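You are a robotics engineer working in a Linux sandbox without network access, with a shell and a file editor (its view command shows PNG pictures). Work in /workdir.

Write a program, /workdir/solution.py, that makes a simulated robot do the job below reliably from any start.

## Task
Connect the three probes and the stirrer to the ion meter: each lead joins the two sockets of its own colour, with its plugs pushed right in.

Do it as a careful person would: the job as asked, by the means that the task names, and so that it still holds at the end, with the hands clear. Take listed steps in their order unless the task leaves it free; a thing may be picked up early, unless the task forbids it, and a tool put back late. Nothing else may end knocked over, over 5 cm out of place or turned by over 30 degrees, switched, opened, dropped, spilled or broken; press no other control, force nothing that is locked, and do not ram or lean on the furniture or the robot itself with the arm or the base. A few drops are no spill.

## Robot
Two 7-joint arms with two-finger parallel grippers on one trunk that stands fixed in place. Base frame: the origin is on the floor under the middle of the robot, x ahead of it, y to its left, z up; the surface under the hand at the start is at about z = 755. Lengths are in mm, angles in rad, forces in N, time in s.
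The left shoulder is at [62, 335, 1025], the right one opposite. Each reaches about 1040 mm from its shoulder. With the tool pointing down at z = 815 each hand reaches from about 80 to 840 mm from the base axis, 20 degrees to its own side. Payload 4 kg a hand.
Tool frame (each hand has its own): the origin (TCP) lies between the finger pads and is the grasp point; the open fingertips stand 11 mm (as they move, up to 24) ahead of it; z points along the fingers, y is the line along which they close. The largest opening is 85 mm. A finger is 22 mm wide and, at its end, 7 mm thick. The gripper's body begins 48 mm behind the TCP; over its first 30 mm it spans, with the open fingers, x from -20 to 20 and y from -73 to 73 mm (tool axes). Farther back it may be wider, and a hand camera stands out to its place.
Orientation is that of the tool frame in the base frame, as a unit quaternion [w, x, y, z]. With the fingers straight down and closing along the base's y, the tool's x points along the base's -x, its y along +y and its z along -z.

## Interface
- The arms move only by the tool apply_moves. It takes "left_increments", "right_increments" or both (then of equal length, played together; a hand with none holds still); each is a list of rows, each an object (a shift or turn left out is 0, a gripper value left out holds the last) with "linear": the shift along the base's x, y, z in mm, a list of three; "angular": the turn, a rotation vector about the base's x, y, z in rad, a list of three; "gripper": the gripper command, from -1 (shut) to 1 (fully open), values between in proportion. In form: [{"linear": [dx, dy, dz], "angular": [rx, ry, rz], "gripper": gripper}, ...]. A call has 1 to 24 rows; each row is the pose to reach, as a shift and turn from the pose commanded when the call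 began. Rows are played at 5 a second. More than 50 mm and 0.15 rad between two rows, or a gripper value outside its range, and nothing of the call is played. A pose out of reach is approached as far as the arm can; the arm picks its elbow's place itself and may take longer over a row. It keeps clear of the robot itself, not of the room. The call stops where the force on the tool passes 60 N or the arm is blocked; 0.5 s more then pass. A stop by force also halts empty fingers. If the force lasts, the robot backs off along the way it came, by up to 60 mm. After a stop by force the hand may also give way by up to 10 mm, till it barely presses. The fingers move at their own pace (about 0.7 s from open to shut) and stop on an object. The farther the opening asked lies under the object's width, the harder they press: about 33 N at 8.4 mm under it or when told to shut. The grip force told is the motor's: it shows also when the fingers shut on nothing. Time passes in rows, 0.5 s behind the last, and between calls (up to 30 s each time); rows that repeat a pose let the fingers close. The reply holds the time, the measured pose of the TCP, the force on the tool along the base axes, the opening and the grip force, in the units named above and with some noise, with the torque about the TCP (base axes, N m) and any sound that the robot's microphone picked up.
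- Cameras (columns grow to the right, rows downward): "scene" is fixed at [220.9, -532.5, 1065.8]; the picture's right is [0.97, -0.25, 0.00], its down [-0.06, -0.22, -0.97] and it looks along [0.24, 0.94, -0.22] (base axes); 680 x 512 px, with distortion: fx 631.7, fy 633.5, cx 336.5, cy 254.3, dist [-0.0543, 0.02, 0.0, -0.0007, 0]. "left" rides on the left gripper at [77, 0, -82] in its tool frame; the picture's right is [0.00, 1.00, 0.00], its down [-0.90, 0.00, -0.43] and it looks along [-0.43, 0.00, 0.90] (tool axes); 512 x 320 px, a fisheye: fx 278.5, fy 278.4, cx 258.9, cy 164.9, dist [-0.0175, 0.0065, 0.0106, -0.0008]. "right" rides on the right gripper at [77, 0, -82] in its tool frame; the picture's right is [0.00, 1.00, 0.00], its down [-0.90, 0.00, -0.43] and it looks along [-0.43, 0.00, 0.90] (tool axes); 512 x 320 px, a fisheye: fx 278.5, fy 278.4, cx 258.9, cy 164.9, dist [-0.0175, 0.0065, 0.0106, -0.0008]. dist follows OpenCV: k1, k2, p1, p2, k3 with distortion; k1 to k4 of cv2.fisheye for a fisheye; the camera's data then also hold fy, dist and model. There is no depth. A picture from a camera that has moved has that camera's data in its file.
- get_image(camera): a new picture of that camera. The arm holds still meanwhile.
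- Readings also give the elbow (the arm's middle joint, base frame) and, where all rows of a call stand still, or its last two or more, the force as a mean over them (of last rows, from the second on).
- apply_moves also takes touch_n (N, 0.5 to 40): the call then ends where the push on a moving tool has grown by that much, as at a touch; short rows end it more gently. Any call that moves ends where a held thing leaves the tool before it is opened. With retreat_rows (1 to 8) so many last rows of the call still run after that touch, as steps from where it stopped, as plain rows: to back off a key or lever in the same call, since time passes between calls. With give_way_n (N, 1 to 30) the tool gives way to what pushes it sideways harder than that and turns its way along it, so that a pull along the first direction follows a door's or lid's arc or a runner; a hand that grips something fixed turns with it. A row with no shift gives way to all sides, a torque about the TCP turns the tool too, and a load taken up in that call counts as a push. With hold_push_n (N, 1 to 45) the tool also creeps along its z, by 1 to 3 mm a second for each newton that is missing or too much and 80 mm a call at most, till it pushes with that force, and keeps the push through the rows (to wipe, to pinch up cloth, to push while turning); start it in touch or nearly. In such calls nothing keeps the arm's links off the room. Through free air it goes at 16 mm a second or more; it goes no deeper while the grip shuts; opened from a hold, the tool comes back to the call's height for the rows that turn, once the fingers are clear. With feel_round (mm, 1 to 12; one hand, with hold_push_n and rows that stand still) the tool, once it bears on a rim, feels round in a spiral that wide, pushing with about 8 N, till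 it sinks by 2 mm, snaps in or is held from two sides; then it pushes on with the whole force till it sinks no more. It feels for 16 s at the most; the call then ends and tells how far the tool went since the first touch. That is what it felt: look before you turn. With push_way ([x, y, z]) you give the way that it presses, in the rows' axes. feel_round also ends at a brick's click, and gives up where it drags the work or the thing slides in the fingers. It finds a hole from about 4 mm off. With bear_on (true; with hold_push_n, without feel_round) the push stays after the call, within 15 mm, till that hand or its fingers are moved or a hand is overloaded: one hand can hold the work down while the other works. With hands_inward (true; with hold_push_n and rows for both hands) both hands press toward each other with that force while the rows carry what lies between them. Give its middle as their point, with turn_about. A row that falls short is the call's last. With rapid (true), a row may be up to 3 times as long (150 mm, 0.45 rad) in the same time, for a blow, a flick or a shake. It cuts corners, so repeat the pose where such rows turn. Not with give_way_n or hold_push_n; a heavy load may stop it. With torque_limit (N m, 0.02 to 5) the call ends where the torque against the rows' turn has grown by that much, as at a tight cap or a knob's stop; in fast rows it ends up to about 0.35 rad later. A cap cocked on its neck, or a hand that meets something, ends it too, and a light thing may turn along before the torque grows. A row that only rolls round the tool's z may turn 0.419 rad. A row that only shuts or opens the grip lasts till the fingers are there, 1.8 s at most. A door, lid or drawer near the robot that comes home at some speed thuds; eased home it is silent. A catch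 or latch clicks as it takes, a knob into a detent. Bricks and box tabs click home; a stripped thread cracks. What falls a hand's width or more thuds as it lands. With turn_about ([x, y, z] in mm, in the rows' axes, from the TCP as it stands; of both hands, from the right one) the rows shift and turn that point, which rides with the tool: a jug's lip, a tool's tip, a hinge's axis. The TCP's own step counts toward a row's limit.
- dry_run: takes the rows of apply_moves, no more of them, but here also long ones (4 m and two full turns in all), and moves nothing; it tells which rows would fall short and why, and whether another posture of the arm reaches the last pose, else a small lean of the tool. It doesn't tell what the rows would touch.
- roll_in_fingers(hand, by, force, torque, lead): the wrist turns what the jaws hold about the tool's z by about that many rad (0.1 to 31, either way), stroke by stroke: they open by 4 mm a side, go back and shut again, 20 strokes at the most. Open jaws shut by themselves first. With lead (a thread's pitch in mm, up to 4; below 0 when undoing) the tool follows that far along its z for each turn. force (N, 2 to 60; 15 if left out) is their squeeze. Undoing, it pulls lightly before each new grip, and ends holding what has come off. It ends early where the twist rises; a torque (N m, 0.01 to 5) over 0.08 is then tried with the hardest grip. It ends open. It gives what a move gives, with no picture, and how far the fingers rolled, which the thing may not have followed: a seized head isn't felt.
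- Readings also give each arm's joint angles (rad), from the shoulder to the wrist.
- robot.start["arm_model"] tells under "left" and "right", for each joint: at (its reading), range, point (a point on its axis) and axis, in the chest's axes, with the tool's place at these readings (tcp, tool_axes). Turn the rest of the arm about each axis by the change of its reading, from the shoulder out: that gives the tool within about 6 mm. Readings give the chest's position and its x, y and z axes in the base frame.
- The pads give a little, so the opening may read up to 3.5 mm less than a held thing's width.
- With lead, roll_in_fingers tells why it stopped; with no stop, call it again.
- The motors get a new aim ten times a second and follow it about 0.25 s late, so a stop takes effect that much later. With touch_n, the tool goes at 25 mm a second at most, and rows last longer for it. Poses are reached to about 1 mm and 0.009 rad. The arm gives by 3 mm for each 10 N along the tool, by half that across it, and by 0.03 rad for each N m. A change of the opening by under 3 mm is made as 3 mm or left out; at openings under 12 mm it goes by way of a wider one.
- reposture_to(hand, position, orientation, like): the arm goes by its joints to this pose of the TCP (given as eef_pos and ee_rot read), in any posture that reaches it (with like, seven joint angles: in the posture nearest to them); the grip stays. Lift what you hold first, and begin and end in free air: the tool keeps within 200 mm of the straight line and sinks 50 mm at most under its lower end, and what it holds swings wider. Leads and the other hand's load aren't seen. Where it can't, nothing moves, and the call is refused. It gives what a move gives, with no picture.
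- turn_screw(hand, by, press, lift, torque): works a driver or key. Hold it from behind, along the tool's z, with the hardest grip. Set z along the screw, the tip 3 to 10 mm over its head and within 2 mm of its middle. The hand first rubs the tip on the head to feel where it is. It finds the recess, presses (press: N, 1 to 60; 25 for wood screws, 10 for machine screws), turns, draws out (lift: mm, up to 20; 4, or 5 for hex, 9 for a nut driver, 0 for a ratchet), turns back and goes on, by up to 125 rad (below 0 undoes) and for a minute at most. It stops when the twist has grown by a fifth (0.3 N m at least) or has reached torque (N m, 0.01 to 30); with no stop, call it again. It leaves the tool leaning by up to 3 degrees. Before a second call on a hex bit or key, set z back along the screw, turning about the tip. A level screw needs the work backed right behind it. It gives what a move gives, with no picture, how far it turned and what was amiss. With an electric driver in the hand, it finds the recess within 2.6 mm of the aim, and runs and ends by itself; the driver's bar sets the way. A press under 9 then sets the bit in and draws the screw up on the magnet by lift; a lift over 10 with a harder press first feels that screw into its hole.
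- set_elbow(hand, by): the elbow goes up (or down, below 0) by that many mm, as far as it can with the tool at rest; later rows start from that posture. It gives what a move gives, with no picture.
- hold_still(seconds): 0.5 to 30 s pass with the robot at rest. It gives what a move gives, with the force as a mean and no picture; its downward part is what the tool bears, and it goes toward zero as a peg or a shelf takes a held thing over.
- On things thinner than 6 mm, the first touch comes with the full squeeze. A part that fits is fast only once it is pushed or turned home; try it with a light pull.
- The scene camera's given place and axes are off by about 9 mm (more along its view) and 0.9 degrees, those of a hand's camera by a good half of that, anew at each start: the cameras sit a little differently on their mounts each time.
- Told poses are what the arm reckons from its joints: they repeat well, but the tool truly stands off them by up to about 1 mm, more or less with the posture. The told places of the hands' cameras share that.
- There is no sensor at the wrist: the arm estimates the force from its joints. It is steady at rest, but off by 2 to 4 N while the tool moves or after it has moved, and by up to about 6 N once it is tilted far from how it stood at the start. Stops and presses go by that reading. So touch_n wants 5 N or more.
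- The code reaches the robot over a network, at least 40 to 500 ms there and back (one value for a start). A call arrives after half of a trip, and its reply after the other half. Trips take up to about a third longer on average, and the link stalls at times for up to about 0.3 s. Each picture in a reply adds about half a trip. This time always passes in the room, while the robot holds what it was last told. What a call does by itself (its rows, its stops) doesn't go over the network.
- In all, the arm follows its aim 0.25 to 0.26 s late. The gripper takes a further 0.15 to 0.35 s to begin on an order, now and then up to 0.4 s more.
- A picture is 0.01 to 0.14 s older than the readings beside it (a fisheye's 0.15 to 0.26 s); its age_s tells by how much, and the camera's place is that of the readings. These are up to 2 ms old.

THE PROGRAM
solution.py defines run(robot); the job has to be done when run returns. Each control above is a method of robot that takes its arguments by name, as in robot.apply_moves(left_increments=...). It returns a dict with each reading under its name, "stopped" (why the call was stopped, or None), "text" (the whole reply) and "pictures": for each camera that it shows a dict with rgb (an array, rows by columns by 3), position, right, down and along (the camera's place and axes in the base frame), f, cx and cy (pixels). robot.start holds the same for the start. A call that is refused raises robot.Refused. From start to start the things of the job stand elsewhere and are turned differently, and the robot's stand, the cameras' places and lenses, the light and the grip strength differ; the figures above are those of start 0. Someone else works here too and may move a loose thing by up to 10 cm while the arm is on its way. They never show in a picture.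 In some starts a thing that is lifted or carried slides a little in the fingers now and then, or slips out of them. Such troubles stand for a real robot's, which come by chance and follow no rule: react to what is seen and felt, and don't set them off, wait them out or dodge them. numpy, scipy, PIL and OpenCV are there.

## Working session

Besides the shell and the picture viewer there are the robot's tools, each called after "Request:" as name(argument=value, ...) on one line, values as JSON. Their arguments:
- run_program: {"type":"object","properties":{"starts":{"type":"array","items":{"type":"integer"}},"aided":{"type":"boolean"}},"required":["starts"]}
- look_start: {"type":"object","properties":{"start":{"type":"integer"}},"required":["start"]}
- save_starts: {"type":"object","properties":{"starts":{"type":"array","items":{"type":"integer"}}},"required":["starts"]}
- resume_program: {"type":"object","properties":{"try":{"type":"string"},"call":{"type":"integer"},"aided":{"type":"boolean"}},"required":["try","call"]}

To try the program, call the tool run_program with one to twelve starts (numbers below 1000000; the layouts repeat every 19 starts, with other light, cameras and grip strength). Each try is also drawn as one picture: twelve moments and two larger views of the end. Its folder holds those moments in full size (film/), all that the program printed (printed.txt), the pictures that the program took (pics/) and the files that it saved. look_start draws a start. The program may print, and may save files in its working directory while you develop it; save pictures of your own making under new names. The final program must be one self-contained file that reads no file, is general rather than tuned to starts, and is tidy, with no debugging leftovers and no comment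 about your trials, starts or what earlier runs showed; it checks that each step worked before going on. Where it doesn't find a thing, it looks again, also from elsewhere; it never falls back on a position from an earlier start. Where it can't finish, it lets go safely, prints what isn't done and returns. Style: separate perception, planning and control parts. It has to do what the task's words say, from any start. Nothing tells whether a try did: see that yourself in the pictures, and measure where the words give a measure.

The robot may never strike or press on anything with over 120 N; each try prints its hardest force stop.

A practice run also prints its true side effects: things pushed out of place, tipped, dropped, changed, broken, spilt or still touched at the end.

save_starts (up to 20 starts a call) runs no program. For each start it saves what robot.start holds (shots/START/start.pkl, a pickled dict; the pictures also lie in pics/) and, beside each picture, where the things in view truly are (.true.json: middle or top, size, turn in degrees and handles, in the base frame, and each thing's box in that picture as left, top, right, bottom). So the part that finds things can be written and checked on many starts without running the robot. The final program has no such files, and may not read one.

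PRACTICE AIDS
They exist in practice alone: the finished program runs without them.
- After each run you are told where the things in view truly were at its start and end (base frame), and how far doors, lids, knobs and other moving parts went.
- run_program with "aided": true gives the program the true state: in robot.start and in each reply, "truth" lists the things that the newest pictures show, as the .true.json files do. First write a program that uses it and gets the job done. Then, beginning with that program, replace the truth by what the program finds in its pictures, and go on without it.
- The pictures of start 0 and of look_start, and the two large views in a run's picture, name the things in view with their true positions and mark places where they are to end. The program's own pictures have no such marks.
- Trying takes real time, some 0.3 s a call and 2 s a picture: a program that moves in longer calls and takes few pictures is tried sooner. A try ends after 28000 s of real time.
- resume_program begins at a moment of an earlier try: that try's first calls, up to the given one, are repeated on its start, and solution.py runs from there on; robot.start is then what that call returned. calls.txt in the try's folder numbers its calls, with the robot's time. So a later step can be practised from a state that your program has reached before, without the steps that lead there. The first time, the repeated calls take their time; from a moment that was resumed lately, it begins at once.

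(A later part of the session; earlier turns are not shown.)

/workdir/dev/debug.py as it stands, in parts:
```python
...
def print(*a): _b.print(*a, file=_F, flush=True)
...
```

View /workdir/v/ends030.png

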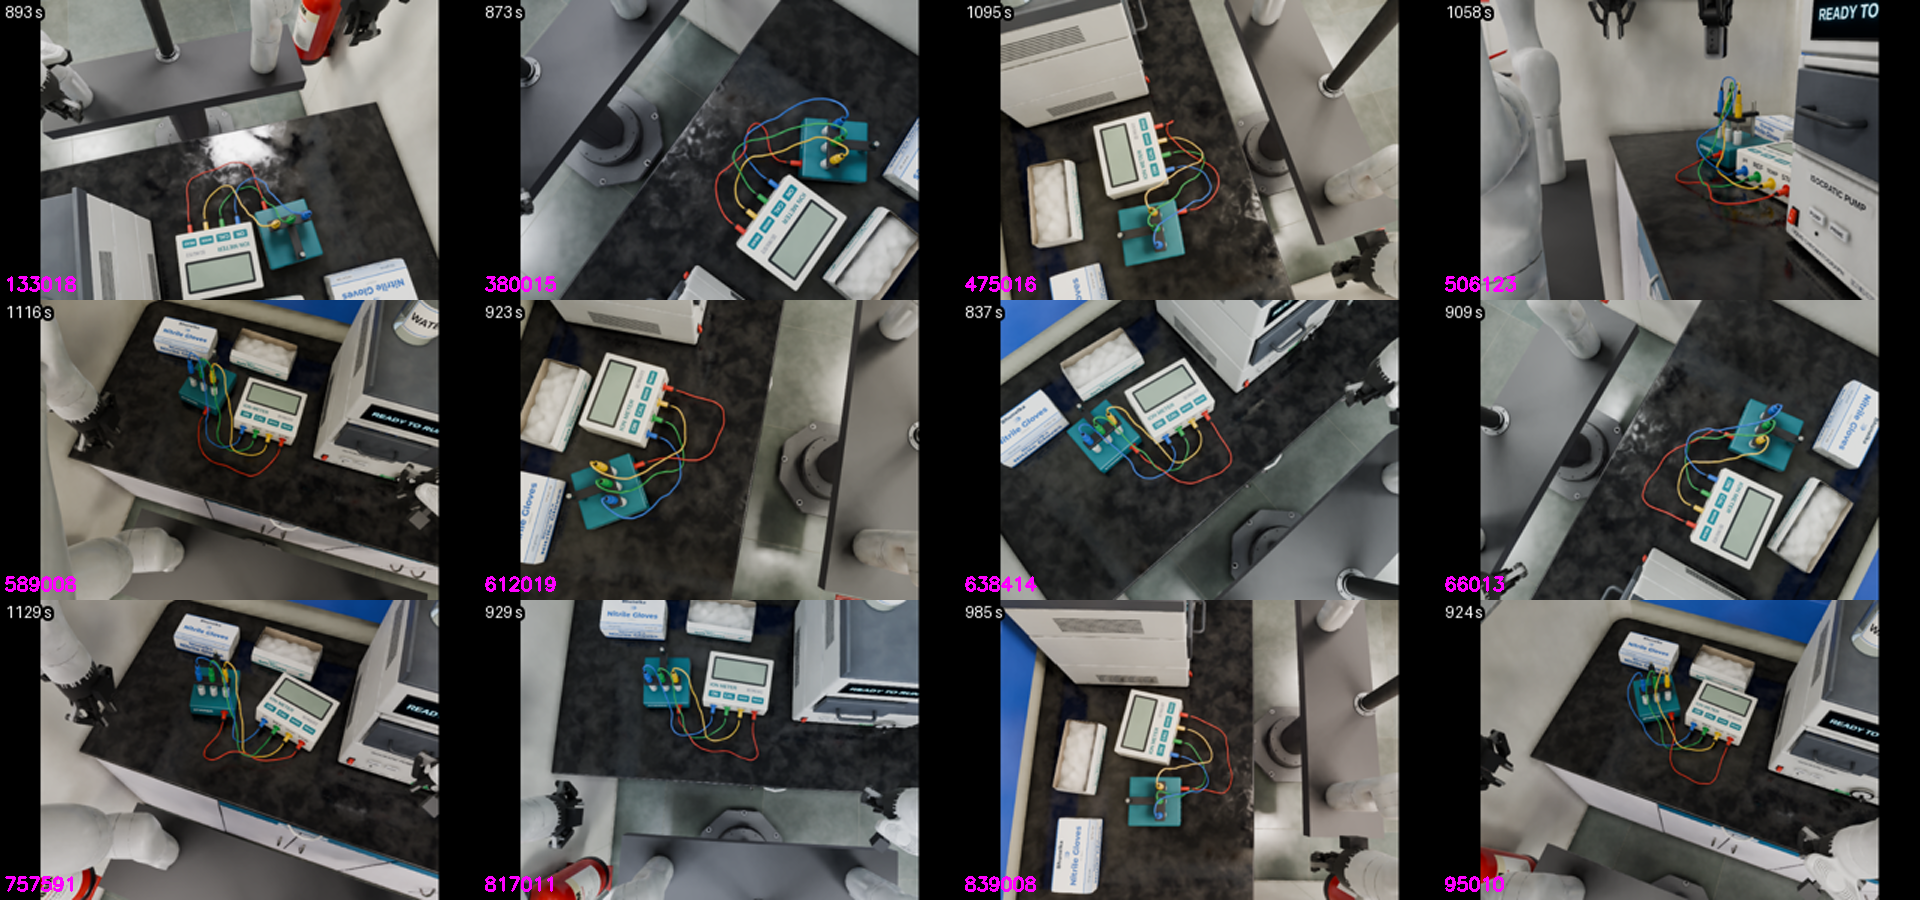

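```bash
cd /workdir && md5sum solution.py && wc -l solution.py && python3 -c "import ast;ast.parse(open('solution.py').read());print('parses')" && grep -nE "open\(|imwrite|imread|pickle|truth|\.save\(|np\.load" solution.py; grep -n "print(" solution.py
```

```text
367f427dec08fa74a5f2d72ae32dac92  solution.py
1861 solution.py
parses
1635:                print(setback)
1739:                print(lost)
1749:                print(setback)
1806:                print(f"the {colour} plug has come out of the {instrument.name}")
1828:            print(setback)
1837:                print(setback)
1851:                print(setback)
1857:                print(f"Not done: the {colour} socket of the {instrument.name} has no plug in it.")
```

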